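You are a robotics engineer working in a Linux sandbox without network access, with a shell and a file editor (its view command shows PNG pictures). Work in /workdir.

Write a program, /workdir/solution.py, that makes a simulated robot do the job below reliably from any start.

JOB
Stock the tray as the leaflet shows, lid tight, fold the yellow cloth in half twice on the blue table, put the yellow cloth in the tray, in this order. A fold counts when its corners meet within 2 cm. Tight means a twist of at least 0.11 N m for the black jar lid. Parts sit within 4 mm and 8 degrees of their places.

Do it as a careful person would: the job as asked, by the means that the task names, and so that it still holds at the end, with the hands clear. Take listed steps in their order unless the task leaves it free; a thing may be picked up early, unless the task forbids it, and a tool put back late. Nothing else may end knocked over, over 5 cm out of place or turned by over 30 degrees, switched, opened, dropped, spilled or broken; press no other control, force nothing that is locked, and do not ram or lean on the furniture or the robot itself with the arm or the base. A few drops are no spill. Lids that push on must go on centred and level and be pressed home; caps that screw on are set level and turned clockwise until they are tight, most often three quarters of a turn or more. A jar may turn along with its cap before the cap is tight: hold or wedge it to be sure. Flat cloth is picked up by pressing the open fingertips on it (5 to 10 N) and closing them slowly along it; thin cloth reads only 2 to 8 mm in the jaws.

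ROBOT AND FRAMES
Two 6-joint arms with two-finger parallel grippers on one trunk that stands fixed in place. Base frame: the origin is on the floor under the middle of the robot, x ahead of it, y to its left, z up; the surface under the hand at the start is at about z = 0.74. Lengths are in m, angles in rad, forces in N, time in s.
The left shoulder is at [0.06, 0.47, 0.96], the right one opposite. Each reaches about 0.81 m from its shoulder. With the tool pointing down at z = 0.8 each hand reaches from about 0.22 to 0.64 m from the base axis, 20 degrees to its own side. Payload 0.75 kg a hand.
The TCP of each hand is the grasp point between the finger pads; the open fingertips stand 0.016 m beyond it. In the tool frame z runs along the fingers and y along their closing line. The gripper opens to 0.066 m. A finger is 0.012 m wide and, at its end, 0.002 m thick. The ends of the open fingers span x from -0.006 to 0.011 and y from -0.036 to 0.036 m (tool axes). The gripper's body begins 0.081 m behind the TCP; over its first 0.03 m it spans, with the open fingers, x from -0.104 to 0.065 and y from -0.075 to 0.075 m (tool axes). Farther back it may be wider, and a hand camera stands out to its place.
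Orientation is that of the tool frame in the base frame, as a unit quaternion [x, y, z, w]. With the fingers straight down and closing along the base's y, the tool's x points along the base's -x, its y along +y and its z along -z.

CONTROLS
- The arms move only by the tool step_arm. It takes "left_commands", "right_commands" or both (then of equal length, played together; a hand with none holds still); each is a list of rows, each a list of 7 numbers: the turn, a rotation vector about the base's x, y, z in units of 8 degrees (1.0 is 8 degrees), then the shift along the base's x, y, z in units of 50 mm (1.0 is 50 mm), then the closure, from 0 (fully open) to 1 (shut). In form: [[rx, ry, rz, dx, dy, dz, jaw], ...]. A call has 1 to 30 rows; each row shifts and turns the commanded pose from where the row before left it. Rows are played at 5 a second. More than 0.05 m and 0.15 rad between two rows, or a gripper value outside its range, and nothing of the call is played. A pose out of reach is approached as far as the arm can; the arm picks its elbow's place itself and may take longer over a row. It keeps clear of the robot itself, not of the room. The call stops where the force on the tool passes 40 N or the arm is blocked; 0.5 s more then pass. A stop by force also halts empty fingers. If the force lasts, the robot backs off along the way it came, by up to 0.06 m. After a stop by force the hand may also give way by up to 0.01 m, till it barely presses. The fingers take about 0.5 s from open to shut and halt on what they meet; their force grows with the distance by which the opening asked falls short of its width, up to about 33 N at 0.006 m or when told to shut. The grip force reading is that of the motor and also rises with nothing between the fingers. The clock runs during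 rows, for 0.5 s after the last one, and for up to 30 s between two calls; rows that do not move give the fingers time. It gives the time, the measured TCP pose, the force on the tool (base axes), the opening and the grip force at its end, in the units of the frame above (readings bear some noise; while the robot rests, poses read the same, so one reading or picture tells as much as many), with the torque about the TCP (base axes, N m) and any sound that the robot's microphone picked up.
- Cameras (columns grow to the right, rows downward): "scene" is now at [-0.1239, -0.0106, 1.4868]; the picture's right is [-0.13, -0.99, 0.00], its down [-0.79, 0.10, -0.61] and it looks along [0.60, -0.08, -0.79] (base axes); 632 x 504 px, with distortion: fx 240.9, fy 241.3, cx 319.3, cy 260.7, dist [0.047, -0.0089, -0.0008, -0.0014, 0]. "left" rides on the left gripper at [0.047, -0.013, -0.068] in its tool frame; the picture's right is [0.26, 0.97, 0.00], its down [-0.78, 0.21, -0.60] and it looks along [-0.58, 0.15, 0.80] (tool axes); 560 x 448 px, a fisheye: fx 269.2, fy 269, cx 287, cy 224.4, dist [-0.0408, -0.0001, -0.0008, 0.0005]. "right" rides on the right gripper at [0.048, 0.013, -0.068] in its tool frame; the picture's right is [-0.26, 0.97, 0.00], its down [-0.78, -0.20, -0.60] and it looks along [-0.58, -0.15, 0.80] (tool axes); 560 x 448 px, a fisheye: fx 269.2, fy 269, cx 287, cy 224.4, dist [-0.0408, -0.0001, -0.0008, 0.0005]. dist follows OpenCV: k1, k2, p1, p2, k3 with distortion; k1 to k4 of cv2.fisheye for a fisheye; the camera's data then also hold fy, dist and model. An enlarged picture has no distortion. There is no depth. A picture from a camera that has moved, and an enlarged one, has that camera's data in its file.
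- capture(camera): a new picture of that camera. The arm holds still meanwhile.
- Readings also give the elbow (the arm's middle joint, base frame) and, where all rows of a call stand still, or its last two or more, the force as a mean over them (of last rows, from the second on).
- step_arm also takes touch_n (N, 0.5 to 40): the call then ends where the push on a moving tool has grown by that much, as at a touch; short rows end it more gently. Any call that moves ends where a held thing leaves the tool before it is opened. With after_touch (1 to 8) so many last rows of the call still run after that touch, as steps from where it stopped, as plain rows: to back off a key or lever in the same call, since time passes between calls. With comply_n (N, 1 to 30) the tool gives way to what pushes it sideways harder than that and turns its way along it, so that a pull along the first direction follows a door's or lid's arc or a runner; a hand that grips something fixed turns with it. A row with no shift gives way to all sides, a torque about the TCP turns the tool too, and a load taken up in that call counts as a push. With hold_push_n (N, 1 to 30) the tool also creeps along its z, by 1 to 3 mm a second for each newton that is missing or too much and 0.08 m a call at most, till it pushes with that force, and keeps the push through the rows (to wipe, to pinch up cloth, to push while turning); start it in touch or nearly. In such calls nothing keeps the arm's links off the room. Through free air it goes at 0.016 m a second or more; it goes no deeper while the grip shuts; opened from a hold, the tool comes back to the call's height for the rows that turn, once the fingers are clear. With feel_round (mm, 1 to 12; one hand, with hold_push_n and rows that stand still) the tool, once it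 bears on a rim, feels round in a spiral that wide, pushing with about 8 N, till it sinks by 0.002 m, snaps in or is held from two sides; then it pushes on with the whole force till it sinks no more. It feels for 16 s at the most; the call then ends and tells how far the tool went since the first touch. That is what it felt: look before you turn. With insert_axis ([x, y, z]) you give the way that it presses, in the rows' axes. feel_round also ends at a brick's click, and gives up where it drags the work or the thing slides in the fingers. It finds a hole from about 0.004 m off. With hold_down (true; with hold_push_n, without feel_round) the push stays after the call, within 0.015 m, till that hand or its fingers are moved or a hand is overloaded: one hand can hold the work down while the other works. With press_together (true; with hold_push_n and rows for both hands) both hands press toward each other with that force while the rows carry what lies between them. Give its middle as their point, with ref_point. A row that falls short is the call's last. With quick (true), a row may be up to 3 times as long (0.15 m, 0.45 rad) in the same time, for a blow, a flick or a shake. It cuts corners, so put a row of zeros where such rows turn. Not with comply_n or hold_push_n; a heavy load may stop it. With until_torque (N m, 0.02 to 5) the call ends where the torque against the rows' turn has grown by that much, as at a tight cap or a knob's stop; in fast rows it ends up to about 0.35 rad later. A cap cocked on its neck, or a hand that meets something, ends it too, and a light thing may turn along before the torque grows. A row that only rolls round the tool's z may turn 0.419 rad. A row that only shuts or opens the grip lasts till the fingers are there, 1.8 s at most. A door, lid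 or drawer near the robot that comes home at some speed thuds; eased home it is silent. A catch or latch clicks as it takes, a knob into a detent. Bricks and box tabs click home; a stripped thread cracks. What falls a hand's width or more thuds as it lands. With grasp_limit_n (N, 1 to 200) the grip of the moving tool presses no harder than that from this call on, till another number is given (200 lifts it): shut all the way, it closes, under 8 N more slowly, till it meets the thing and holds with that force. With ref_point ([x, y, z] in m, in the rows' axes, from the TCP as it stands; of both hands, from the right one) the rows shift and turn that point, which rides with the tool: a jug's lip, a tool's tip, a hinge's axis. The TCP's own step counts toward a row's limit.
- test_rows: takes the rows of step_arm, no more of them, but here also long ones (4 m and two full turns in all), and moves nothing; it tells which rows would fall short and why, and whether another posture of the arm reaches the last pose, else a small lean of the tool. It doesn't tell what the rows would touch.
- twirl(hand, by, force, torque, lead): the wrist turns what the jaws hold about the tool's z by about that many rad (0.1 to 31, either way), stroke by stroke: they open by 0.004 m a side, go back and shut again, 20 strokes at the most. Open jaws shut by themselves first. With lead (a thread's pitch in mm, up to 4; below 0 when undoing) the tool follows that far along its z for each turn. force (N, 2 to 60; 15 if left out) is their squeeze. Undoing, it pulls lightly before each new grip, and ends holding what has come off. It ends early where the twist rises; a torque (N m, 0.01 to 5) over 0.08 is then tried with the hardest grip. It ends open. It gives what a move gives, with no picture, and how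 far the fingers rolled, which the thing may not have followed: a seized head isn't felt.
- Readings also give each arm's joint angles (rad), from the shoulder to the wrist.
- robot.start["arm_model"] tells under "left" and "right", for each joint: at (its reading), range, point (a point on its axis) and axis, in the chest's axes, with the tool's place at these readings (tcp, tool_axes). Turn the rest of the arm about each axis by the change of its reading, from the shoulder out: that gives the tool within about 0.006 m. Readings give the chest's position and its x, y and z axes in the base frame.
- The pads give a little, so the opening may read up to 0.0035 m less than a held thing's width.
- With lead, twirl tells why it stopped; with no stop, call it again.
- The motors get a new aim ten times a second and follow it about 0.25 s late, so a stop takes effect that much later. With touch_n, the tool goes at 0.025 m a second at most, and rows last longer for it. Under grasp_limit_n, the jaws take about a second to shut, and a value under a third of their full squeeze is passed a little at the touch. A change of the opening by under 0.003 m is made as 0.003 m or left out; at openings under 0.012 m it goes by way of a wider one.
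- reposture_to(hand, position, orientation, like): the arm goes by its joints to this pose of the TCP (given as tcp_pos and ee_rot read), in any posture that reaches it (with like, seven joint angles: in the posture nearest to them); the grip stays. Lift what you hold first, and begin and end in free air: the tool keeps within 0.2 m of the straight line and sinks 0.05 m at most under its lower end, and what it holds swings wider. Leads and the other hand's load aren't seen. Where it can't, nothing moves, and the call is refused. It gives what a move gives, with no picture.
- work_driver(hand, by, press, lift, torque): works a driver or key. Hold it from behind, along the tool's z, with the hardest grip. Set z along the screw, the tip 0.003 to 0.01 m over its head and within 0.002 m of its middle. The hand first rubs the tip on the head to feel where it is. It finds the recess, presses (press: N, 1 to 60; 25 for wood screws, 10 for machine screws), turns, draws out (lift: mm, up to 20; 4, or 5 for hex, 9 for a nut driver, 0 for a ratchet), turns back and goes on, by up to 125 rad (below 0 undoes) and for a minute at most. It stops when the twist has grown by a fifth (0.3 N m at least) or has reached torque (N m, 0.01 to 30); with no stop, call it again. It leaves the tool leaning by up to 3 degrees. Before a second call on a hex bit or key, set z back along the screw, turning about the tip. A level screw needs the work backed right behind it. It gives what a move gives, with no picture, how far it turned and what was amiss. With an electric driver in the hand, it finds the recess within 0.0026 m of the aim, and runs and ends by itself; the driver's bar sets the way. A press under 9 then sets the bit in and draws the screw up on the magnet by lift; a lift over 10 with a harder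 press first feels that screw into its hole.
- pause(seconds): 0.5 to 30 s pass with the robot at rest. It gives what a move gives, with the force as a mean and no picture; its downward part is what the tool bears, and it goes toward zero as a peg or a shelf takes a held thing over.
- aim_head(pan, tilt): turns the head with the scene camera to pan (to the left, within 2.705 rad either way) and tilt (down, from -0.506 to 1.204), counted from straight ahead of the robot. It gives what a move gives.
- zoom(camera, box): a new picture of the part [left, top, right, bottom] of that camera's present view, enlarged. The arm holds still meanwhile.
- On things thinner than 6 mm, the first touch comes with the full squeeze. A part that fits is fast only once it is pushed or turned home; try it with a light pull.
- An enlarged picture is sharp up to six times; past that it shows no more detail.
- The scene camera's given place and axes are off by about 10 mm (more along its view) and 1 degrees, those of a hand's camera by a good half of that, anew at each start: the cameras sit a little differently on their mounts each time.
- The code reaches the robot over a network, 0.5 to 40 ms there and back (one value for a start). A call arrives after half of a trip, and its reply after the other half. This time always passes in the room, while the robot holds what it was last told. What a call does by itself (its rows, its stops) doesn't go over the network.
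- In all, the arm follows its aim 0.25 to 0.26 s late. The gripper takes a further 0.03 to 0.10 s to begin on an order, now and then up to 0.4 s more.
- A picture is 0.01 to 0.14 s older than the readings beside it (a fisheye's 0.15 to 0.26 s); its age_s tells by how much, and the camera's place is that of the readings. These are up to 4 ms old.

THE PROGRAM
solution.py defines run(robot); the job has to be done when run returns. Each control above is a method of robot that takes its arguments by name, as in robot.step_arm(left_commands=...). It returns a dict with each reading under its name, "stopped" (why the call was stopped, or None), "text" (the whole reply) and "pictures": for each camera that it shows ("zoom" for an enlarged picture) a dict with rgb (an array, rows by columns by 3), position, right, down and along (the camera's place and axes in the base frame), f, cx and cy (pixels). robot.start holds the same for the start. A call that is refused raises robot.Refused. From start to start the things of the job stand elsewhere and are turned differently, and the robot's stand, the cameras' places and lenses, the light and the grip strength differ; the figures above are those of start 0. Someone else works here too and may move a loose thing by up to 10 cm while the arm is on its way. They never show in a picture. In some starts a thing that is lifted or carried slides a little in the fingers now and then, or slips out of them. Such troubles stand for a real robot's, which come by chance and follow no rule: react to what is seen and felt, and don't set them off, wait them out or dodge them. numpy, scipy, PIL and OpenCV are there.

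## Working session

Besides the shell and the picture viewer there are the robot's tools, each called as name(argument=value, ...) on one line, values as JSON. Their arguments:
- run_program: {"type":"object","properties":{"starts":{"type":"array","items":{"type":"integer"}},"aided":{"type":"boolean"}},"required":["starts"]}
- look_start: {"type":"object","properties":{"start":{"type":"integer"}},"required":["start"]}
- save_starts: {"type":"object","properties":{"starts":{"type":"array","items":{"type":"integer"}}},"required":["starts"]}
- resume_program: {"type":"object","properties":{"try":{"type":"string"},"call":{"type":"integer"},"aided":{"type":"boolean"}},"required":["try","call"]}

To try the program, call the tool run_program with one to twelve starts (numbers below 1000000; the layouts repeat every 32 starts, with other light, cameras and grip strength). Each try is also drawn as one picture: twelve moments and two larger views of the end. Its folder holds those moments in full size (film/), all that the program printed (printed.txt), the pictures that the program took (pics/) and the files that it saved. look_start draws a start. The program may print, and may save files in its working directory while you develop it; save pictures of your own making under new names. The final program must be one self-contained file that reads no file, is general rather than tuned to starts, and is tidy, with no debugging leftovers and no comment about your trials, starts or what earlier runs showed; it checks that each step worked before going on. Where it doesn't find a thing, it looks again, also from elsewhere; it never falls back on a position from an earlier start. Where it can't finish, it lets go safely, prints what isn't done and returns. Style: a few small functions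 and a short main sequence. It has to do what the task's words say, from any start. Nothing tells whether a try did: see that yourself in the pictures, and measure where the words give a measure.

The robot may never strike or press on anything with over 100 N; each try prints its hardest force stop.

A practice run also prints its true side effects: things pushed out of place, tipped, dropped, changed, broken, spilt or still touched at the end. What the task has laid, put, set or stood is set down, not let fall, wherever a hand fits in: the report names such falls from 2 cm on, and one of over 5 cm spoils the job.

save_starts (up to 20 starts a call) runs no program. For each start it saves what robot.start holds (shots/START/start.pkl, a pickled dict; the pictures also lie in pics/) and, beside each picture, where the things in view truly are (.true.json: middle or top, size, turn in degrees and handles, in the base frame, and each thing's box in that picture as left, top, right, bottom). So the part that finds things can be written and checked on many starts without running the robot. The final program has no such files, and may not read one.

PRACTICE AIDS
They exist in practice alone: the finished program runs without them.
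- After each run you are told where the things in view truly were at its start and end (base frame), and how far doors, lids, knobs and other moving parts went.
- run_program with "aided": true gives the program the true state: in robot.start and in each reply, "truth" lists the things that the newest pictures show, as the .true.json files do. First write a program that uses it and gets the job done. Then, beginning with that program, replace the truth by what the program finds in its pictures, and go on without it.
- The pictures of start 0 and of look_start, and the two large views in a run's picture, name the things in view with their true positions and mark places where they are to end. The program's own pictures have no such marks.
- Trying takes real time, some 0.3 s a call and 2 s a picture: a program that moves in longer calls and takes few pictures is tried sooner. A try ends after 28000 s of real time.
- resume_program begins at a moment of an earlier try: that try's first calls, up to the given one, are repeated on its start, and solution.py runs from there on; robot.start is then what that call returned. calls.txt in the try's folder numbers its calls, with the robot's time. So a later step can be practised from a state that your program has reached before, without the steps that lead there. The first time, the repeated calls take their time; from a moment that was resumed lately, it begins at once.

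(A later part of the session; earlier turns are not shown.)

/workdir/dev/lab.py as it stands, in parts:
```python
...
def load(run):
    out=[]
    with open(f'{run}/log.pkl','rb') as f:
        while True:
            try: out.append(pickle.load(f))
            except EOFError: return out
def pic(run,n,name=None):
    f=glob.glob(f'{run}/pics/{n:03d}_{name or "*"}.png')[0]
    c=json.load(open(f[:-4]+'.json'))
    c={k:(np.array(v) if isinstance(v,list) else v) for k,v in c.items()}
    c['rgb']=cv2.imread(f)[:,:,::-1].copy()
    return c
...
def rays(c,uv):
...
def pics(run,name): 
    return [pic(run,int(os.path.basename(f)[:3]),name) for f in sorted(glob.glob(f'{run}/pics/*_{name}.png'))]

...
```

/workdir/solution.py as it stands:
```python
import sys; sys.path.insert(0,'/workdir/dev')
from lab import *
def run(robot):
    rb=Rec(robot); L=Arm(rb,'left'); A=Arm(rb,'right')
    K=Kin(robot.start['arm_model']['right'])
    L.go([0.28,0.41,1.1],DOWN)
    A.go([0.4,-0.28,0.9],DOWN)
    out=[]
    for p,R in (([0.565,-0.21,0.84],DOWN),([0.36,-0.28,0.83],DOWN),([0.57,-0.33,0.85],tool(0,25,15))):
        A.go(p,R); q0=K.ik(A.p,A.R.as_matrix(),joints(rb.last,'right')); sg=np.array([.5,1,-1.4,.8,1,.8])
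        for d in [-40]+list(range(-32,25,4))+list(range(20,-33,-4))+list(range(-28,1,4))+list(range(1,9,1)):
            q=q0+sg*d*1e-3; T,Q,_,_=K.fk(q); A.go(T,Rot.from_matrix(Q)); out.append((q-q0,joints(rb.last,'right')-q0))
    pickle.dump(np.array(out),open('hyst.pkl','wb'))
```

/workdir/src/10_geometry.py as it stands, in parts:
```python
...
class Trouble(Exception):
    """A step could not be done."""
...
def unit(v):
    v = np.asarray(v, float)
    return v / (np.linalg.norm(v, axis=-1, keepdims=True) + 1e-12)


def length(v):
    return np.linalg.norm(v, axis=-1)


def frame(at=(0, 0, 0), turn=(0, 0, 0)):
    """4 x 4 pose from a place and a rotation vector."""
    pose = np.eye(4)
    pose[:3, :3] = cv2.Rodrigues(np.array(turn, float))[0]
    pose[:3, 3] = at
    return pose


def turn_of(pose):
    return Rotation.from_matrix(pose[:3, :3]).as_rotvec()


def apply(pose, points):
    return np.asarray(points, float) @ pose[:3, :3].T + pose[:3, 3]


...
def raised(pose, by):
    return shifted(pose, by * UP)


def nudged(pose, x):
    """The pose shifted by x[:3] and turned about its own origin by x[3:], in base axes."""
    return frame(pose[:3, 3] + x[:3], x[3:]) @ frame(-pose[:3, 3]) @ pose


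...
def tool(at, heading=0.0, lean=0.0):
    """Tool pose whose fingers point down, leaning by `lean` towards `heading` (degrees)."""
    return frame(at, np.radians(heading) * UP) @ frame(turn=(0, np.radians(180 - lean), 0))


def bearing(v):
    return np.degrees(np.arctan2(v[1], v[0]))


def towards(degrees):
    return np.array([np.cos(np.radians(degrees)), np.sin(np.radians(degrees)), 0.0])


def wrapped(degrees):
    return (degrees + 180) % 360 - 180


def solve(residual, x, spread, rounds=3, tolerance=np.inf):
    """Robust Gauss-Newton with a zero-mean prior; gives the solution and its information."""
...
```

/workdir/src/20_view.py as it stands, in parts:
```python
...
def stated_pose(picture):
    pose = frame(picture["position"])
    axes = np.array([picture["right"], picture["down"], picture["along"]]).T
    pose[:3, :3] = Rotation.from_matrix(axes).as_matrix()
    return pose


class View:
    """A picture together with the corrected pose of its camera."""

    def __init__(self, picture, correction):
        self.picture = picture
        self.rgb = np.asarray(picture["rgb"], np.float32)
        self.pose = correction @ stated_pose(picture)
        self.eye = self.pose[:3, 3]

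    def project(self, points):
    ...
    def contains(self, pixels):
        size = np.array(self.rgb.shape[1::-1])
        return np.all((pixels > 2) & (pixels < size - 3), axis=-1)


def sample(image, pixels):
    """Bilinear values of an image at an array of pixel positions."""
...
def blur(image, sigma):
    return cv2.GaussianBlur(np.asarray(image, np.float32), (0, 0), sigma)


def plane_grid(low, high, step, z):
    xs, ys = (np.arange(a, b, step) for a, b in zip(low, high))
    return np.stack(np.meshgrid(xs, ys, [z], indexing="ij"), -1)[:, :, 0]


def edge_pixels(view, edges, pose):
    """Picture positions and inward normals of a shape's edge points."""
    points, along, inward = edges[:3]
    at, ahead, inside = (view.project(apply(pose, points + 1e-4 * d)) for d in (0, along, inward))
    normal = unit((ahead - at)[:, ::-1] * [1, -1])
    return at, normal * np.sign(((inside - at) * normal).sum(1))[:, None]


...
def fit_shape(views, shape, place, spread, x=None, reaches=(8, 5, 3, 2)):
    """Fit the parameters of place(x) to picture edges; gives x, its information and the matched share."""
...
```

View /tmp/m.png

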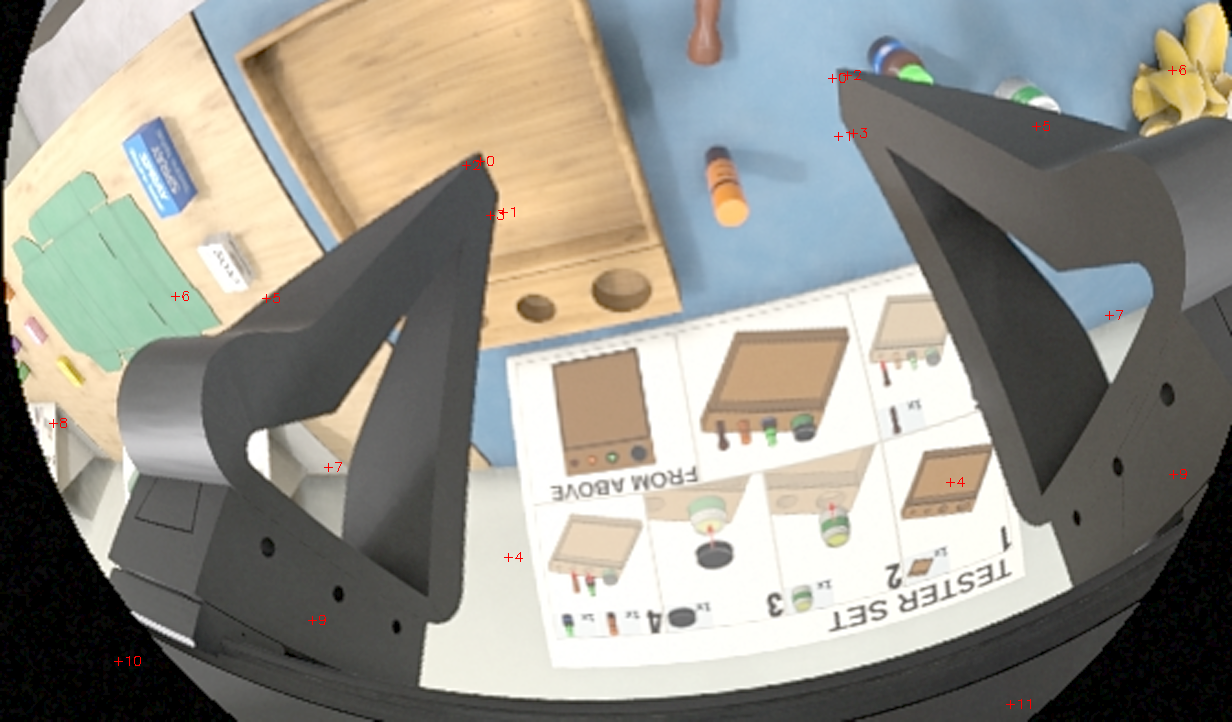

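```bash
cd /workdir && python3 - <<'E'
import sys; sys.path.insert(0,'dev')
from lab import *
d=pickle.load(open('shots/3/start.pkl','rb')); c=d['pictures']['right']; p,Q=pose(d,'right')
c=dict(c); M=Rot.from_rotvec(np.radians([-0.9,0,0]))
c['position']=Q.inv().apply(c['position']-p)+[.0035,-.0064,-.0105]
for k in('right','down','along'): c[k]=M.apply(Q.inv().apply(c[k]))
for y,pts in((-.033,[(482,155),(497,200),(460,605),(300,285),(225,335)]),(.033,[(840,72),(842,112),(1022,515),(1000,100),(1135,140)])):
    for u in pts:
        r=rays(c,np.array(u)/2.2+[0,120]); print(np.round((c['position']+r*(y-c['position'][1])/r[1])*1000,1),end=' ')
    print()
E
cat > src/30_arm.py <<'E'
# ---------------------------------------------------------------- arms

OPEN = 0.066
JOINTS = [0, 1, 3, 4, 5, 6]
SLACK = np.array([2, 20, 8, 3, 4, 2]) * 1e-3  # friction dead band of each joint (rad)
# spread of an arm's errors: joint zeros, place and turn of its base, place and turn of its camera
ARM_SPREAD = np.r_[0.03, 0.02, 0.02, 0.08, 0.04, 0.05, [0.004] * 3, [0.01] * 3, [0.006] * 3, [0.008] * 3]


def hand_distance(points, width):
    """Rough distance of points (tool axes) from a gripper that is open by `width`."""
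    x, y, z = np.moveaxis(points, -1, 0)
    y, back = np.abs(y), 0.016 - z
    out = y - width / 2

    def box(x0, x1, half, z0, z1):
        return np.max([x0 - x, x - x1, y - half, z0 - z, z - z1], 0)

    fingers = np.max([-back, back - 0.1, -out, 0.9 * (out - np.minimum(0.003 + 0.48 * back, 0.04)),
                      -x - 0.006 - 0.2 * back, 0.9 * (x - np.minimum(0.007 + 0.45 * back, 0.035))], 0)
    return np.min([fingers, box(-0.035, 0.04, 0.078, -0.25, -0.08), box(0.035, 0.068, 0.028, -0.1, -0.058),
                   box(-0.12, 0, 0.026, -0.15, -0.081)], 0)


class Arm:
    """One arm: its calibrated kinematics and its moves. All poses are true poses, not readings."""

    def __init__(self, robot, side):
        self.robot, self.side = robot, side
        model = robot.start["arm_model"][side]
        chest = np.array(robot.start["chest position"])
        self.zero = np.array(model["at"])[JOINTS]
        self.pivots = np.array(model["point"])[JOINTS] + chest
        self.axes = unit(np.array(model["axis"])[JOINTS])
        self.home = frame(model["tcp"] + chest, Rotation.from_matrix(np.array(model["tool_axes"]).T).as_rotvec())
        self.shoulder = self.pivots[1]
        self.sign = np.sign(self.shoulder[1])
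        self.limits = np.array(model["range"])[JOINTS] + np.array([[0.1, -0.1]] * 6)
        self.limits[2, 0] = 0.6  # never quite stretched out
        self.error = np.zeros(len(ARM_SPREAD))
        self.camera = inv(self.read_pose(robot.start)) @ stated_pose(robot.start["pictures"][side])
        self.reply, self.closure, self.drive = robot.start, 0.0, np.zeros(6)

    def read_pose(self, reply):
        return frame(reply[self.side + "_tcp_pos"], Rotation.from_quat(reply[self.side + "_ee_rot"]).as_rotvec())

    def chain(self, q):
        """Nominal tool pose and Jacobian at the joint angles q."""
        pose, pivots, axes = np.eye(4), [], []
        for pivot, axis, angle in zip(self.pivots, self.axes, q - self.zero):
            pivots.append(apply(pose, pivot))
            axes.append(pose[:3, :3] @ axis)
            link = frame(turn=axis * angle)
            link[:3, 3] = pivot - link[:3, :3] @ pivot
            pose = pose @ link
        pose = pose @ self.home
        return pose, np.vstack([np.cross(axes, pose[:3, 3] - np.array(pivots)).T, np.transpose(axes)])

    def base(self, error):
        return frame(self.shoulder + error[6:9], error[9:12]) @ frame(-self.shoulder)

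    def correction(self, q, error):
        """What turns a pose read at the joint angles q into the true one."""
        return self.base(error) @ self.chain(q + error[:6])[0] @ inv(self.chain(q)[0])

    def camera_correction(self, q, error):
        read = self.chain(q)[0]
        mount = nudged(self.camera, error[12:]) @ inv(self.camera)
        return self.correction(q, error) @ read @ mount @ inv(read)

    @property
    def q(self):
        return np.array(self.reply[self.side + "_joint angles"])[JOINTS]

    @property
    def pose(self):
        return self.correction(self.q, self.error) @ self.read_pose(self.reply)

    @property
    def width(self):
        return self.reply[self.side + "_grip_width"]

    @property
    def force(self):
        return np.array(self.reply[self.side + "_ft_force"])

    def joints_for(self, pose, q=None):
        """Joint readings at which the tool has this pose, starting the search at q."""
        pose = inv(self.base(self.error)) @ pose
        if q is None:
            wrist = apply(pose, (0, 0, -0.2)) - self.shoulder
            waist = np.radians(bearing(wrist)) * self.axes[0, 2]
            roll = np.radians(wrapped(bearing(wrist) - bearing(np.cross(pose[:3, 1], UP)))) * self.axes[0, 2]
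            pitch = np.arccos(np.clip(-pose[2, 2], -1, 1)) * np.sign(pose[:2, 2] @ wrist[:2])
            elbow = 0.2 + 2 * np.arccos(min(length(wrist) / 0.606, 0.99))
            shoulder = 1.47 - elbow / 2 - np.arcsin(wrist[2] / length(wrist))
            q = [waist, shoulder, elbow, 0, np.pi - pitch - shoulder - elbow, roll]
        q = q + self.error[:6]
        for _ in range(30):
            now, jacobian = self.chain(q)
            miss = gap(now, pose)
            if length(miss) < 1e-5:
                break
            step = np.linalg.solve(jacobian.T @ jacobian + 1e-5 * np.eye(6), jacobian.T @ miss)
            q = q + step * min(1, 0.4 / np.abs(step).max())
        return q - self.error[:6], length(miss) < 1e-3

    def reaches(self, *poses):
        for pose in poses:
            if not 0.2 < length(apply(pose, (0, 0, -0.2)) - self.shoulder) < 0.6:
                return False
            q, found = self.joints_for(pose)
            if not found or abs(q[4]) < 0.25 or np.any(q < self.limits[:, 0]) or np.any(q > self.limits[:, 1]):
                return False
        return True

    def call(self, control, **arguments):
        self.reply = getattr(self.robot, control)(**arguments)
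        return self.reply

    def rows(self, poses, speed=0.2, counts=None):
        """Rows that take the tool through these poses, and the number of rows for each."""
        rows, used = [], []
        true, q = self.pose, self.joints_for(self.pose, self.q)[0]
        read, slack = self.chain(q)[0], np.zeros(6)
        for i, pose in enumerate(poses):
            way = gap(true, pose)
            count = counts[i] if counts else int(max(length(way[:3]) * 5 / speed, length(way[3:]) * 1.6 / speed)) + 1
            for k in range(1, count + 1):
                aim = self.joints_for(nudged(true, way * k / count), q)[0]
                drive = np.where(np.abs(aim - q) > 0.001, np.sign(aim - q), self.drive)
                slack += SLACK * (drive - self.drive) / 2
                q, self.drive = aim, drive
                step = gap(read, self.chain(q + slack)[0])
                read = nudged(read, step)
                parts = int(max(length(step[:3]) / 0.049, length(step[3:]) / 0.145)) + 1
                rows += [np.r_[step[3:] / np.radians(8), step[:3] / 0.05] / parts] * parts
            true = pose
            used.append(count)
        return [[*map(float, row), self.closure] for row in rows], used

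    def play(self, rows, **options):
        for i in range(0, len(rows), 30):
            if self.call("step_arm", **{self.side + "_commands": rows[i:i + 30]}, **options)["stopped"]:
                break
        return self.reply["stopped"]

    def rest(self, count=1):
        return [[0.0] * 6 + [self.closure]] * count

    def move(self, *poses, speed=0.2, **options):
        """Go through the poses in straight lines; gives why the move was stopped, if it was."""
        stopped = self.play(self.rows(poses, speed)[0], **options)
        trace("move", self.side, np.round(poses[-1][:3, 3], 4), np.round(gap(poses[-1], self.pose) * ([1e3] * 3 + [57] * 3), 1), self.force, self.width, stopped or "")  #DEV
        return stopped

    def settle(self, pose, across=0.001, along=0.003, tries=6):
        """Correct the last move until the tool rests at the pose."""
        for _ in range(tries):
            miss = gap(self.pose, pose)
            if length(miss[:2]) < across and abs(miss[2]) < along and length(miss[3:]) < 0.02:
                return
            self.move(pose, speed=0.1)

    def grip(self, width, wait=4, **options):
        self.closure = float(np.clip(1 - width / OPEN, 0, 1))
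        self.play(self.rest(wait), **options)
        return self.width

    def look(self, box=None):
        self.play(self.rest())
        q = self.q
        if box is None:
            picture = self.robot.capture(camera=self.side)["pictures"][self.side]
        else:
            picture = self.robot.zoom(camera=self.side, box=box)["pictures"]["zoom"]
        view = View(picture, self.camera_correction(q, self.error), self.pose, self.width)
        view.q = q
        return view


E
python3 - <<'E'
import re
p='/workdir/src/20_view.py'; s=open(p).read()
s=s.replace('''    def __init__(self, picture, correction):
        self.picture = picture
''','''    def __init__(self, picture, correction, hand=None, width=0.0):
        self.picture, self.hand, self.width = picture, hand, width
''')
s=s.replace('''        return np.all((pixels > 2) & (pixels < size - 3), axis=-1)
''','''        inside = np.all((pixels > 2) & (pixels < size - 3), axis=-1)
        if self.picture.get("model") == "fisheye":
            inside &= length(pixels - size / 2) < 0.49 * size[0]
        return inside

    def hidden(self, points):
        """Which of these points lie behind the fingers of the hand that goes with this view."""
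        if self.hand is None:
            return np.zeros(np.shape(points)[:-1], bool)
        points, eye = apply(inv(self.hand), points), apply(inv(self.hand), self.eye)
        ray = unit(points - eye)[..., None, :]
        near = np.maximum(-ray @ eye - 0.075, 0.03)
        steps = np.minimum(near + np.arange(0, 0.11, 0.004), length(points - eye)[..., None])
        return hand_distance(eye + ray * steps[..., None], self.width).min(-1) < 0.0015
''')
open(p,'w').write(s)
E
cat > src/40_tray.py <<'E'
# ---------------------------------------------------------------- the tray and the calibration

def redness(rgb):
    return rgb[..., 0] - 0.7 * rgb[..., 2]


class Tray:
    """The tray's shape: origin under its middle, the rack of holes towards +x."""

    HALF, HEIGHT, RACK = np.array([0.154, 0.12]), 0.03, 0.086
    HOLES = {"jar": (0.080, 0.023), "spray": (0.010, 0.016), "roll-on": (-0.043, 0.0108), "stick": (-0.092, 0.0089)}

    def __init__(self, pose):
        self.pose = pose

    def hole(self, name):
        return apply(self.pose, (0.12, self.HOLES[name][0], self.HEIGHT))

    def edges(self, eye):
        """Points, tangents and wood-side normals of the rims and outlines, and their pixel bias."""
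        parts = []
        for y, radius in self.HOLES.values():
            out = np.array([towards(a) for a in np.linspace(0, 360, int(radius * 1500), endpoint=False)])
            parts.append(((0.12, y, self.HEIGHT) + radius * out, out, np.full(len(out), -0.3)))
        (x, y), rack = self.HALF, self.RACK
        for start, end, bias in [((x, -y), (x, y), 0), ((x, y), (rack, y), 0), ((rack, -y), (x, -y), 0),
                                 ((rack - 3e-4, y), (rack - 3e-4, -y), 1.2),
                                 ((rack, y), (-x, y), None), ((-x, y), (-x, -y), None), ((-x, -y), (rack, -y), None)]:
            start, end = np.r_[start, self.HEIGHT], np.r_[end, self.HEIGHT]
            points = np.linspace(start, end, int(length(end - start) / 0.006))[1:-1]
            along = unit(end - start)
            inward = np.cross(UP, along)
            if bias is None:  # a rounded wall: its outline depends on the eye
                if (eye - start) @ inward < 0.01:
                    continue
                points = points + 0.003 * (inward - UP + unit(np.cross(along, start - eye)) * -1)
            parts.append((points, np.tile(inward, (len(points), 1)), np.full(len(points), bias or 0)))
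        points, inward, bias = map(np.concatenate, zip(*parts))
        return points, np.cross(inward, UP), inward, bias

    @staticmethod
    def contrast(change, colour, edges):
        return redness(change)

    @staticmethod
    def bias(edges):
        return -edges[3]

    def covers(self, points, margin=0.0):
        return np.all(np.abs(apply(inv(self.pose), points)[..., :2]) < self.HALF + margin, axis=-1)


def rough_tray(view):
    """Where the picture best shows a wooden rectangle with four dark holes on blue."""
    grid = plane_grid((0.1, -0.7), (0.9, 0.7), 0.003, TABLE + Tray.HEIGHT)
    rgb = sample(view.rgb, view.project(grid))
    wood = np.clip((rgb[..., 0] - rgb[..., 2]) / (rgb.sum(-1) + 10) * 6, -1, 1).astype(np.float32)
    dark = np.log(blur(rgb[..., 0], 6) + 5) - np.log(blur(rgb[..., 0], 1) + 5)
    patch = plane_grid((-0.21, -0.21), (0.2101, 0.2101), 0.003, 0)
    best = (-np.inf, None)
    for yaw in np.radians(np.arange(-45, 46, 3)):
        local = apply(frame(turn=-yaw * UP), patch)[..., :2]
        outside = (np.abs(local) - Tray.HALF).max(-1)
        outline = (outside < 0) * (outside > -0.03) / 1.0 - (outside > 0) * (outside < 0.03) / 1.0
        holes = sum(length(local - (0.12, y)) < radius for y, radius in Tray.HOLES.values()) / 1.0
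        score = sum(cv2.matchTemplate(image, np.float32(mask / np.abs(mask).sum()), cv2.TM_CCORR)
                    for image, mask in ((wood, outline), (dark, holes)))
        i, j = np.unravel_index(score.argmax(), score.shape)
        if score[i, j] > best[0]:
            best = (score[i, j], frame((*grid[i + 70, j + 70, :2], TABLE), yaw * UP))
    return best[1]


def sight_tray(view, tray, spread, search=0):
    """The camera's pose as the tray shows it, and its information; None if the tray does not fit."""
    def place(x):
        return view.pose @ inv(nudged(view.pose, x)) @ tray.pose

    x = np.zeros(6)
    if search:
        smooth = blur(redness(view.rgb), 3)
        edges = tray.edges(apply(inv(tray.pose), view.eye))

        def score(x):
            at, normal = edge_pixels(view, edges, place(x))
            return (np.clip(sample(smooth, at + normal) - sample(smooth, at - normal), -6, 6) * view.contains(at)).sum()

        pans = np.radians(np.arange(-search, search + 0.1, 1.25))
        x = max((np.r_[0, 0, 0, view.pose[:3, :3] @ (a, b, c)] for a in pans for b in pans for c in pans[1::3]), key=score)
    x, information, share = fit_shape([view], tray, place, spread, x, (12, 8, 5, 3, 2))
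    trace("sight", np.round(x * ([1e3] * 3 + [57] * 3), 1), round(share, 2))  #DEV
    return (nudged(view.pose, x), information) if share > 0.45 else None


E
cat > build.py <<'E'
"""joins src/*.py; `python3 build.py` gives the final program, `python3 build.py exp/x.py` a practice program"""
import sys,glob,re
text=''.join(open(f).read() for f in sorted(glob.glob('/workdir/src/*.py')))
if len(sys.argv)>1:
    text+='\n\n'+open('/workdir/dev/harness.py').read()+'\n\n'+open(sys.argv[1]).read()
    open('/workdir/solution.py','w').write(text)
    open('/workdir/dev/sol.py','w').write(text)
else:
    text=''.join(l for l in text.splitlines(True) if not l.rstrip().endswith('#DEV')).rstrip()+'\n'
    open('/workdir/solution.py','w').write(text)
compile(text,'solution.py','exec')
E
cat > dev/harness.py <<'E'
import pickle, time, os, sys, traceback
np.set_printoptions(precision=4, suppress=True, linewidth=200)
REC = None
def trace(*a):
    if REC: REC.log(*a)
    elif os.environ.get('TRACE'): print(*a)
def keep(name, thing):
    if REC: pickle.dump(thing, open(f'{REC.n:04d}_{name}.pkl', 'wb'))
def draw(name, image):
    if REC: cv2.imwrite(f'{REC.n:04d}_{name}.png', np.uint8(np.clip(image, 0, 255))[..., ::-1])
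def truth(name):
    return REC.truth.get(name)
class Rec:
    def __init__(s, robot):
        global REC
        REC = s; s.truth = {}
        s._r = robot; s.Refused = robot.Refused; s.start = robot.start; s.n = 0; s.t0 = time.time()
        s.f = open('log.pkl', 'wb'); s.txt = open('log.txt', 'w'); s._dump('start', {}, robot.start); s.last = robot.start
    def _dump(s, name, kw, r):
        q = {k: v for k, v in r.items() if k != 'pictures'}
        q['pictures'] = {k: {a: b for a, b in v.items() if a != 'rgb'} for k, v in r.get('pictures', {}).items()}
        for k, v in r.get('pictures', {}).items(): cv2.imwrite(f'p{s.n:04d}_{k}.png', np.asarray(v['rgb'])[..., ::-1], [cv2.IMWRITE_PNG_COMPRESSION, 1])
        for t in r.get('truth', None) or []: s.truth[t['name']] = t
        pickle.dump((s.n, name, kw, q), s.f); s.f.flush()
    def log(s, *a):
        print(f'[{s.n} t={s.last.get("time", 0):.0f}]', *a, file=s.txt, flush=True)
    def __getattr__(s, name):
        fn = getattr(s._r, name)
        def call(**kw):
            r = fn(**kw); s.n += 1; s._dump(name, kw, r)
            if 'time' in r: s.last = r
            return r
        return call
E
```

```text
[  6.1 -33.   18.4] [ -3. -33.  16.] [-16.  -33.  -57.3] [ 25.3 -33.  -40. ] [ 29.7 -33.  -51.4] 
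[ 9.6 33.  10.1] [ 1.4 33.  11.4] [ -8.   33.  -60.4] [ 27.5  33.  -39.4] [ 33.2  33.  -56.2] 
```

```bash
cd /workdir && cat >> src/40_tray.py <<'E'
def looking(wrist, target, heading):
    """Tool pose with the wrist at a given place and the hand camera turned to the target."""
    pose = tool(wrist, heading)
    for _ in range(3):
        have, want = pose[:3, :3] @ unit((-0.35, 0, 0.94)), unit(target - apply(pose, (0.047, 0, 0.132)))
        pose = nudged(pose, np.r_[0, 0, 0, np.cross(have, want)])
    return pose @ frame((0, 0, 0.2))


E
echo "def run(robot): pass" > /tmp/none.py; python3 build.py /tmp/none.py; cat > dev/design.py <<'E'
import sys; sys.path.insert(0,'dev')
from sol import *
import pickle,itertools,types
d=pickle.load(open('shots/1/start.pkl','rb')); rb=types.SimpleNamespace(start=d)
tray=Tray(frame((0.45,-0.282,0.74)))
for side in ('right','left'):
    A=Arm(rb,side); pic=d['pictures'][side]
    def camJ(q,pose_fn):
        p0=pose_fn(np.zeros(18)); return np.stack([gap(p0,pose_fn(e*1e-5))/1e-5 for e in np.eye(18)],1)
    C=[]
    if side=='right': W=[np.array([.45+a,-.282+b,z]) for a in(-.22,-.12,-.02,.08) for b in(-.12,0,.12) for z in (1.03,1.12)]
    else: W=[np.array([x,y,z]) for x in(.2,.3,.4,.48) for y in(-.08,0,.08,.2) for z in (1.0,1.06,1.14)]
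    for w in W:
        for h in ((-70,-30,10,50,90) if side=='right' else (-130,-100,-70,-40,-10,20)):
            T=looking(w,np.array([.48,-.282,.76]),h)
            if T[2,3]<(0.86 if side=='right' else .87) or not A.reaches(T): continue
            q=A.joints_for(T)[0]
            if abs(q[3])>1.0 or abs(q[4])<0.5: continue
            v=View(pic,T@A.camera@inv(stated_pose(pic)),T,0.066)
            e=tray.edges(apply(inv(tray.pose),v.eye)); at,n=edge_pixels(v,e,tray.pose); ok=v.contains(at)&~v.hidden(apply(tray.pose,e[0]))
            P=apply(tray.pose,e[0])[ok]
            f=lambda x:(v.project(apply(v.pose@inv(nudged(v.pose,x)),P))*n[ok]).sum(1)/0.8
            J=np.stack([(f(x*1e-5)-f(x*0))/1e-5 for x in np.eye(6)],1)
            I=np.linalg.inv(np.linalg.inv(J.T@J+np.eye(6))+np.diag([3e-4]*3+[1e-3]*3)**2)
            G=camJ(q,lambda er:A.camera_correction(q,er)@T@A.camera)
            C.append((w,h,G.T@I@G,ok.sum(),q))
    tests=[tool(p,h,l) for p,h,l in ([((.57,-.2,.79),20,0),((.57,-.37,.8),10,60),((.4,-.05,.77),50,20),((.45,-.3,.76),0,0),((.35,0,.76),0,0)] if side=='right' else [((.5,.3,.75),0,0),((.35,.15,.75),-60,0),((.55,.1,.76),-35,25),((.35,.4,.75),40,0),((.35,0,.76),-50,0)])]
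    Gs=[]
    for T in tests:
        q,ok=A.joints_for(T); Gs.append(camJ(q,lambda er:A.correction(q,er)@T))
    def cost(I):
        S=np.linalg.inv(I); return np.sqrt(np.mean([np.diag(G@S@G.T) for G in Gs],0))*([1e3]*3+[57]*3)
    I=np.diag(ARM_SPREAD**-2.); print(side,len(C),cost(I))
    for k in range(7):
        c=min(C,key=lambda c:(cost(I+c[2])**2*[1,1,1,4,4,4]).sum()); I=I+c[2]; print(c[0]-([.45,-.282,0] if side=='right' else 0),c[1],c[3],np.round(c[4],1),np.round(cost(I),2))
E
python3 dev/design.py
```

```text
right 76 [15.773  18.1173 13.9874  3.4149  3.2776  4.2672]
[0.08 0.12 1.12] -70 193 [ 0.6  0.8  0.7 -0.1  1.8  1.9] [5.46 5.52 5.02 0.59 0.52 0.69]
[ 0.08 -0.12  1.03] -30 179 [0.1 0.6 1.5 0.5 1.3 0.3] [2.97 1.15 2.66 0.41 0.22 0.43]
[-0.22  0.12  1.03] 90 226 [ 1.1  0.3  2.1 -0.9  1.2  0.3] [0.6  0.48 0.95 0.21 0.12 0.41]
[0.08 0.12 1.03] 90 197 [ 0.6  0.9  0.9 -0.3  1.8 -1.1] [0.47 0.38 0.78 0.2  0.1  0.41]
[-0.22  0.12  1.03] 10 199 [ 1.1  0.3  2.1 -0.8  1.   1.6] [0.42 0.32 0.63 0.19 0.09 0.41]
[-0.22 -0.12  1.12] 10 249 [ 0.4 -0.5  2.5  0.1  0.6  0.1] [0.36 0.27 0.55 0.19 0.09 0.41]
[ 0.08 -0.12  1.03] -70 193 [0.1 0.6 1.5 0.6 1.3 1.1] [0.34 0.25 0.51 0.19 0.08 0.41]
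left 89 [16.2745 16.5391 12.6667  3.1641  3.2252  4.4943]
[0.4  0.   1.06] -130 219 [ 0.9  1.   0.7  0.2  0.8 -1.2] [4.99 4.49 4.85 0.54 0.63 0.63]
[0.48 0.2  1.06] -40 257 [ 0.6  0.6  1.3  1.   1.  -0.9] [2.97 3.59 2.26 0.39 0.54 0.53]
[ 0.2  -0.08  1.  ] -100 204 [ 1.3  1.   0.9 -0.9  0.8  0.3] [1.36 2.05 1.83 0.18 0.25 0.46]
[0.3  0.2  1.14] 20 219 [0.8 0.1 1.9 0.9 0.6 0.2] [1.29 1.37 1.52 0.16 0.18 0.46]
[0.48 0.08 1.06] 20 257 [0.7 0.9 0.8 0.9 1.1 0.5] [1.15 1.25 1.14 0.13 0.17 0.45]
[ 0.2  -0.08  1.06] 20 217 [ 1.3  0.9  0.8 -0.5  0.8  1.6] [0.97 1.14 1.08 0.12 0.13 0.45]
[0.4  0.2  1.06] -100 227 [ 0.7  0.4  1.7  1.   0.6 -1.7] [0.91 1.04 1.   0.11 0.12 0.45]
```

```bash
cd /workdir && cat >> src/40_tray.py <<'E'
class Bench:
    """The robot at its table: both arms, the head camera and the tray, in one calibrated frame."""

    # wrist places and headings from which each hand camera looks at the tray to calibrate its arm
    SIGHTS = {"right": [((0.23, -0.40, 1.12), 10), ((0.23, -0.16, 1.04), 10), ((0.23, -0.16, 1.04), 90),
                        ((0.50, -0.18, 1.06), 90), ((0.50, -0.18, 1.11), -60), ((0.51, -0.40, 1.06), -30)],
              "left": [((0.30, 0.20, 1.14), 10), ((0.21, -0.05, 1.06), 10), ((0.21, -0.06, 1.02), -95),
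                       ((0.39, 0.02, 1.06), -125), ((0.46, 0.10, 1.06), 10), ((0.48, 0.20, 1.06), -40)]}

    def __init__(self, robot):
        self.robot = robot
        self.left, self.right = self.arms = Arm(robot, "left"), Arm(robot, "right")
        self.head, self.correction, self.tray = None, np.eye(4), None

    def park(self, *arms):
        """Take the hands up and aside, out of the head camera's way."""
        for arm in arms or self.arms:
            home = tool((0.3, 0.45 * arm.sign, 1.06))
            if length(gap(arm.pose, home)) > 0.05:
                arm.move(raised(arm.pose, max(TABLE + 0.17 - arm.pose[2, 3], 0)), home, speed=0.24)

    def look(self, centre=None, radius=0.1):
        """A head picture: the whole view, or enlarged to a ball of this radius."""
        if centre is None:
            self.head = self.robot.capture(camera="scene")["pictures"]["scene"]
            return View(self.head, self.correction)
        whole = View(self.head, self.correction)
        size = np.array(whole.rgb.shape[1::-1])
        depth = (centre - whole.eye) @ whole.pose[:3, 2]
        half = size * np.clip(self.head["f"] * radius / depth / size[1], 1 / 14, 0.49)
        middle = np.clip(whole.project(centre), half, size - half)
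        box = [int(round(v)) for v in np.r_[middle - half, middle + half]]
        return View(self.robot.zoom(camera="scene", box=box)["pictures"]["zoom"], self.correction)

    def find_tray(self):
        """Find the tray, and by it the true pose of the head camera over the table."""
        for pan, tilt in ((0.0, 0.88), (-0.35, 0.8), (0.35, 0.95)):
            self.robot.aim_head(pan=pan, tilt=tilt)
            self.tray = Tray(rough_tray(self.look()))
            view = self.look(self.tray.pose[:3, 3], 0.19)
            sight = sight_tray(view, self.tray, [0.03] * 3 + [0.03] * 3)
            if sight:
                self.correction = sight[0] @ inv(view.pose)
                return
        raise Trouble("the tray was not found")

    def calibrate(self):
        """Fit the arms' errors and the tray's place to hand pictures of the tray."""
        sights, first = [], self.tray.pose
        spread = np.r_[ARM_SPREAD, ARM_SPREAD, 0.02, 0.02, 0.03]
        x = np.zeros(len(spread))

        def parts(x):
            return {self.left: x[:18], self.right: x[18:36]}, nudged(first, np.r_[x[36:38], 0, 0, 0, x[38]])

        def residual(x):
            errors, tray = parts(x)
            return np.concatenate([weight @ gap(tray @ seen, arm.camera_correction(q, errors[arm]) @ stated)
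                                   for arm, q, stated, seen, weight in sights])

        for arm in (self.right, self.left):
            for wrist, heading in self.SIGHTS[arm.side]:
                arm.move(looking(wrist, apply(self.tray.pose, (0.03, 0, 0.02)), heading), speed=0.24)
                view, known = arm.look(), sum(sight[0] is arm for sight in sights)
                sight = (known and sight_tray(view, self.tray, [0.015] * 3 + [0.05] * 3, 2.5)
                         or sight_tray(view, self.tray, [0.02] * 3 + [0.1] * 3, 8.75))
                if not sight:
                    continue
                doubt = inv(sight[1]) + np.diag([3e-4] * 3 + [1e-3] * 3) ** 2
                sights.append((arm, view.q, stated_pose(view.picture), inv(self.tray.pose) @ sight[0],
                               np.linalg.cholesky(inv(doubt)).T))
                x = solve(residual, x, spread, 3, 4.0 if known > 2 else np.inf)[0]
                errors, tray = parts(x)
                self.left.error, self.right.error = errors[self.left], errors[self.right]
                self.correction = tray @ inv(self.tray.pose) @ self.correction
                self.tray.pose = tray
            self.park(arm)
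            if sum(sight[0] is arm for sight in sights) < 3:
                raise Trouble(f"the {arm.side} hand's camera could not make out the tray")
        trace("calibrated", np.round(np.abs(residual(x)).reshape(-1, 6).max(1), 1), self.tray.pose[:3, 3], np.degrees(turn_of(self.tray.pose)))  #DEV
        for arm in self.arms: trace(arm.side, np.round(np.degrees(arm.error[:6]), 2), np.round(arm.error[6:] * 1000, 1))  #DEV


E
mkdir -p exp; cat > exp/cal.py <<'E'
def run(robot):
    robot=Rec(robot); b=Bench(robot)
    b.park(); b.find_tray(); b.calibrate()
    keep('cal',dict(left=b.left.error,right=b.right.error,correction=b.correction,tray=b.tray.pose,head=b.head))
    b.look((0.45,0.03,0.76),0.2); b.look((0.55,0.33,0.76),0.17); b.look((0.72,-0.16,0.86),0.2)
    for n in ('white tester jar','tester spray','orange roll-on','massage stick','black jar lid'):
        b.look(np.array(truth(n)['centre']),0.05)
    for n in ('white tester jar','tester spray','orange roll-on','massage stick','black jar lid'):
        c=np.array(truth(n)['centre']); arm=b.left if c[1]>0 else b.right
        b.park(b.left if arm is b.right else b.right)
        h=bearing(c-arm.shoulder)
        for back,z,lean in ((0.06,0.85,25),(0.01,0.85,10)):
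            T=tool((*(c-towards(h)*back)[:2],z),h,lean)
            if not arm.reaches(T): continue
            arm.move(raised(T,0.03),T); arm.settle(T); v=arm.look(); keep('view',(n,v.pose,v.hand))
            u=v.project(c); v=arm.look([int(u[0]-70),int(u[1]-70),int(u[0]+70),int(u[1]+70)]); keep('view',(n,v.pose,v.hand))
        arm.move(raised(T,0.06))
    b.park()
E
python3 build.py exp/cal.py; python3 - <<'E'
import sys; sys.path.insert(0,'/workdir/dev')
import os; os.environ['TRACE']='1'
from sol import *
import lab
v=View(lab.pic('/workdir/runs/005_start1',3),np.eye(4)); t=time.time(); T=rough_tray(v); print(T[:3,3],turn_of(T),time.time()-t)
v=View(lab.pic('/workdir/runs/005_start1',7),np.eye(4)); t=time.time(); s=sight_tray(v,Tray(T),[0.03]*6); print(time.time()-t)
v=View(lab.pics('/workdir/runs/007_start1','right')[3],np.eye(4)); t=time.time(); s=sight_tray(v,Tray(frame((.45,-.282,.74))),[0.02]*3+[.1]*3,8.75); print(time.time()-t)
E
```

```text
[ 0.436 -0.277  0.74 ] [ 0.      0.     -0.0524] 0.21043729782104492
sight [ 5.7 36.9  1.1 -0.2 -0.3 -2.8] 1.0
0.025590896606445312
sight [ 11.8 -16.4   2.5  -1.3   5.7   5.3] 0.4
0.29394078254699707
```

run_program(starts=[1,8,12], aided=true)

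```text
start 1: the program ran to its end; ended at 125 s after 131 calls; force stops 0; side effects: none; picture: runs/009_start1/film.png
truly, at the start (base frame, m): white tester jar middle [0.428, 0.22, 0.766], turned 163.0 degrees; tester spray middle [0.39, 0.119, 0.779], turned -48.0 degrees; orange roll-on middle [0.472, 0.031, 0.775], turned -25.0 degrees; massage stick middle [0.454, -0.083, 0.749], turned -62.0 degrees; black jar lid middle [0.347, 0.009, 0.747], turned 91.0 degrees; yellow cloth middle [0.548, 0.353, 0.757], its own corners [[0.504, 0.285, 0.741], [0.478, 0.408, 0.769], [0.589, 0.332, 0.768], [0.615, 0.229, 0.742]], 28% lying open; blue table top [0.546, 0.018, 0.74], turned 90.0 degrees; tray top [0.416, -0.282, 0.746], turned -90.0 degrees; wooden tray middle [0.45, -0.282, 0.755], turned -90.0 degrees
truly, at the end (base frame, m): white tester jar middle [0.428, 0.22, 0.766], turned 163.0 degrees; tester spray middle [0.39, 0.119, 0.779], turned -48.0 degrees; orange roll-on middle [0.472, 0.031, 0.775], turned -25.0 degrees; massage stick middle [0.454, -0.083, 0.749], turned -62.0 degrees; black jar lid middle [0.347, 0.009, 0.747], turned 91.0 degrees; yellow cloth middle [0.548, 0.353, 0.757], its own corners [[0.504, 0.285, 0.741], [0.478, 0.408, 0.769], [0.589, 0.332, 0.768], [0.615, 0.229, 0.742]], 28% lying open; blue table top [0.546, 0.018, 0.74], turned 90.0 degrees; tray top [0.416, -0.282, 0.746], turned -90.0 degrees; spray carton middle [0.346, -0.56, 0.756], turned -6.0 degrees; soap middle [0.461, -0.56, 0.75], turned -6.0 degrees; wooden tray middle [0.45, -0.282, 0.755], turned -90.0 degrees; red coupling middle [0.516, 0.572, 0.748], turned 90.0 degrees; balm tin middle [0.551, -0.565, 0.749], turned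 -90.0 degrees; blue coupling middle [0.461, 0.672, 0.748], turned 90.0 degrees; gift box inner wall middle [0.446, -0.673, 0.741], turned to -0.0 degrees (shut 90.0, open 0.0); gift box right front ear middle [0.326, -0.726, 0.741], turned to -0.0 degrees (shut 90.0, open 0.0)
truly, parts that move: gift box inner wall turns from 90 (shut) to 0 (open) degrees: -0 at the start, -0 to -0 on the way, -0 at the end; gift box right front ear turns from 90 (shut) to 0 (open) degrees: -0 at the start, -0 to -0 on the way, -0 at the end; gift box wall top turns from 90 (shut) to 0 (open) degrees: -0 at the start, -0 to -0 on the way, -0 at the end

start 8: the program ran to its end; ended at 107 s after 125 calls; force stops 0; side effects: none; picture: runs/009_start8/film.png
truly, at the start (base frame, m): white tester jar middle [0.502, 0.214, 0.766], turned 130.0 degrees; tester spray middle [0.611, 0.081, 0.779], turned 102.0 degrees; orange roll-on middle [0.343, 0.042, 0.775], turned -9.0 degrees; massage stick middle [0.431, 0.026, 0.749], turned -119.0 degrees; black jar lid middle [0.538, 0.003, 0.747], turned -108.0 degrees; yellow cloth middle [0.587, 0.379, 0.758], its own corners [[0.549, 0.308, 0.741], [0.5, 0.455, 0.741], [0.642, 0.381, 0.771], [0.644, 0.257, 0.741]], 30% lying open; blue table top [0.596, 0.068, 0.74], turned 90.0 degrees; tray top [0.466, -0.232, 0.746], turned -90.0 degrees; wooden tray middle [0.5, -0.232, 0.755], turned -90.0 degrees
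truly, at the end (base frame, m): white tester jar middle [0.502, 0.214, 0.766], turned 130.0 degrees; tester spray middle [0.611, 0.081, 0.779], turned 102.0 degrees; orange roll-on middle [0.343, 0.042, 0.775], turned -9.0 degrees; massage stick middle [0.431, 0.026, 0.749], turned -119.0 degrees; black jar lid middle [0.538, 0.003, 0.747], turned -108.0 degrees; yellow cloth middle [0.587, 0.379, 0.758], its own corners [[0.549, 0.308, 0.741], [0.5, 0.455, 0.741], [0.642, 0.381, 0.771], [0.644, 0.257, 0.741]], 30% lying open; blue table top [0.596, 0.068, 0.74], turned 90.0 degrees; tray top [0.466, -0.232, 0.746], turned -90.0 degrees; spray carton middle [0.396, -0.51, 0.756], turned -6.0 degrees; soap middle [0.511, -0.51, 0.75], turned -6.0 degrees; gift box right front ear middle [0.376, -0.676, 0.741], turned to -0.0 degrees (shut 90.0, open 0.0); gift box inner wall middle [0.496, -0.623, 0.741], turned to -0.0 degrees (shut 90.0, open 0.0); gift box wall top middle [0.496, -0.65, 0.741], turned to -0.0 degrees (shut 90.0, open 0.0); balm tin middle [0.601, -0.515, 0.749], turned -90.0 degrees; gift box front wall middle [0.496, -0.677, 0.741], turned to -0.0 degrees (shut 90.0, open 0.0); wooden tray middle [0.5, -0.232, 0.755], turned -90.0 degrees
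truly, parts that move: gift box right front ear turns from 90 (shut) to 0 (open) degrees: -0 at the start, -0 to -0 on the way, -0 at the end; gift box inner wall turns from 90 (shut) to 0 (open) degrees: -0 at the start, -0 to -0 on the way, -0 at the end; gift box wall top turns from 90 (shut) to 0 (open) degrees: -0 at the start, -0 to -0 on the way, -0 at the end; gift box front wall turns from 90 (shut) to 0 (open) degrees: -0 at the start, -0 to -0 on the way, -0 at the end

start 12: the program ran to its end; ended at 117 s after 134 calls; force stops 0; side effects: none; picture: runs/009_start12/film.png
truly, at the start (base frame, m): white tester jar middle [0.387, 0.266, 0.766], turned 139.0 degrees; tester spray middle [0.573, 0.106, 0.779], turned -86.0 degrees; orange roll-on middle [0.315, 0.107, 0.775], turned -156.0 degrees; massage stick middle [0.479, -0.024, 0.749], turned -113.0 degrees; black jar lid middle [0.463, 0.118, 0.747], turned -25.0 degrees; yellow cloth middle [0.474, 0.326, 0.759], its own corners [[0.442, 0.251, 0.741], [0.391, 0.398, 0.742], [0.521, 0.323, 0.774], [0.528, 0.203, 0.743]], 29% lying open; blue table top [0.546, 0.018, 0.74], turned 90.0 degrees; tray top [0.416, -0.282, 0.746], turned -90.0 degrees; red coupling middle [0.516, 0.572, 0.748], turned 90.0 degrees; wooden tray middle [0.45, -0.282, 0.755], turned -90.0 degrees; yellow plug middle [0.624, 0.573, 0.746], turned 90.0 degrees
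truly, at the end (base frame, m): white tester jar middle [0.387, 0.266, 0.766], turned 139.0 degrees; tester spray middle [0.573, 0.106, 0.779], turned -86.0 degrees; orange roll-on middle [0.315, 0.107, 0.775], turned -156.0 degrees; massage stick middle [0.479, -0.024, 0.749], turned -113.0 degrees; black jar lid middle [0.463, 0.118, 0.747], turned -25.0 degrees; yellow cloth middle [0.474, 0.326, 0.759], its own corners [[0.442, 0.251, 0.741], [0.391, 0.398, 0.742], [0.521, 0.323, 0.774], [0.528, 0.203, 0.743]], 29% lying open; blue table top [0.546, 0.018, 0.74], turned 90.0 degrees; tray top [0.416, -0.282, 0.746], turned -90.0 degrees; spray carton middle [0.346, -0.56, 0.756], turned -6.0 degrees; soap middle [0.461, -0.56, 0.75], turned -6.0 degrees; wooden tray middle [0.45, -0.282, 0.755], turned -90.0 degrees; red coupling middle [0.516, 0.572, 0.748], turned 90.0 degrees; balm tin middle [0.551, -0.565, 0.749], turned -90.0 degrees; blue coupling middle [0.461, 0.672, 0.748], turned 90.0 degrees; gift box inner wall middle [0.446, -0.673, 0.741], turned to -0.0 degrees (shut 90.0, open 0.0); gift box right front ear middle [0.325, -0.726, 0.741], turned to -0.0 degrees (shut 90.0, open 0.0)
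truly, parts that move: gift box inner wall turns from 90 (shut) to 0 (open) degrees: -0 at the start, -0 to -0 on the way, -0 at the end; gift box right front ear turns from 90 (shut) to 0 (open) degrees: -0 at the start, -0 to -0 on the way, -0 at the end; gift box wall top turns from 90 (shut) to 0 (open) degrees: -0 at the start, -0 to -0 on the way, -0 at the end; gift box front wall turns from 90 (shut) to 0 (open) degrees: -0 at the start, -0 to -0 on the way, -0 at the end
```

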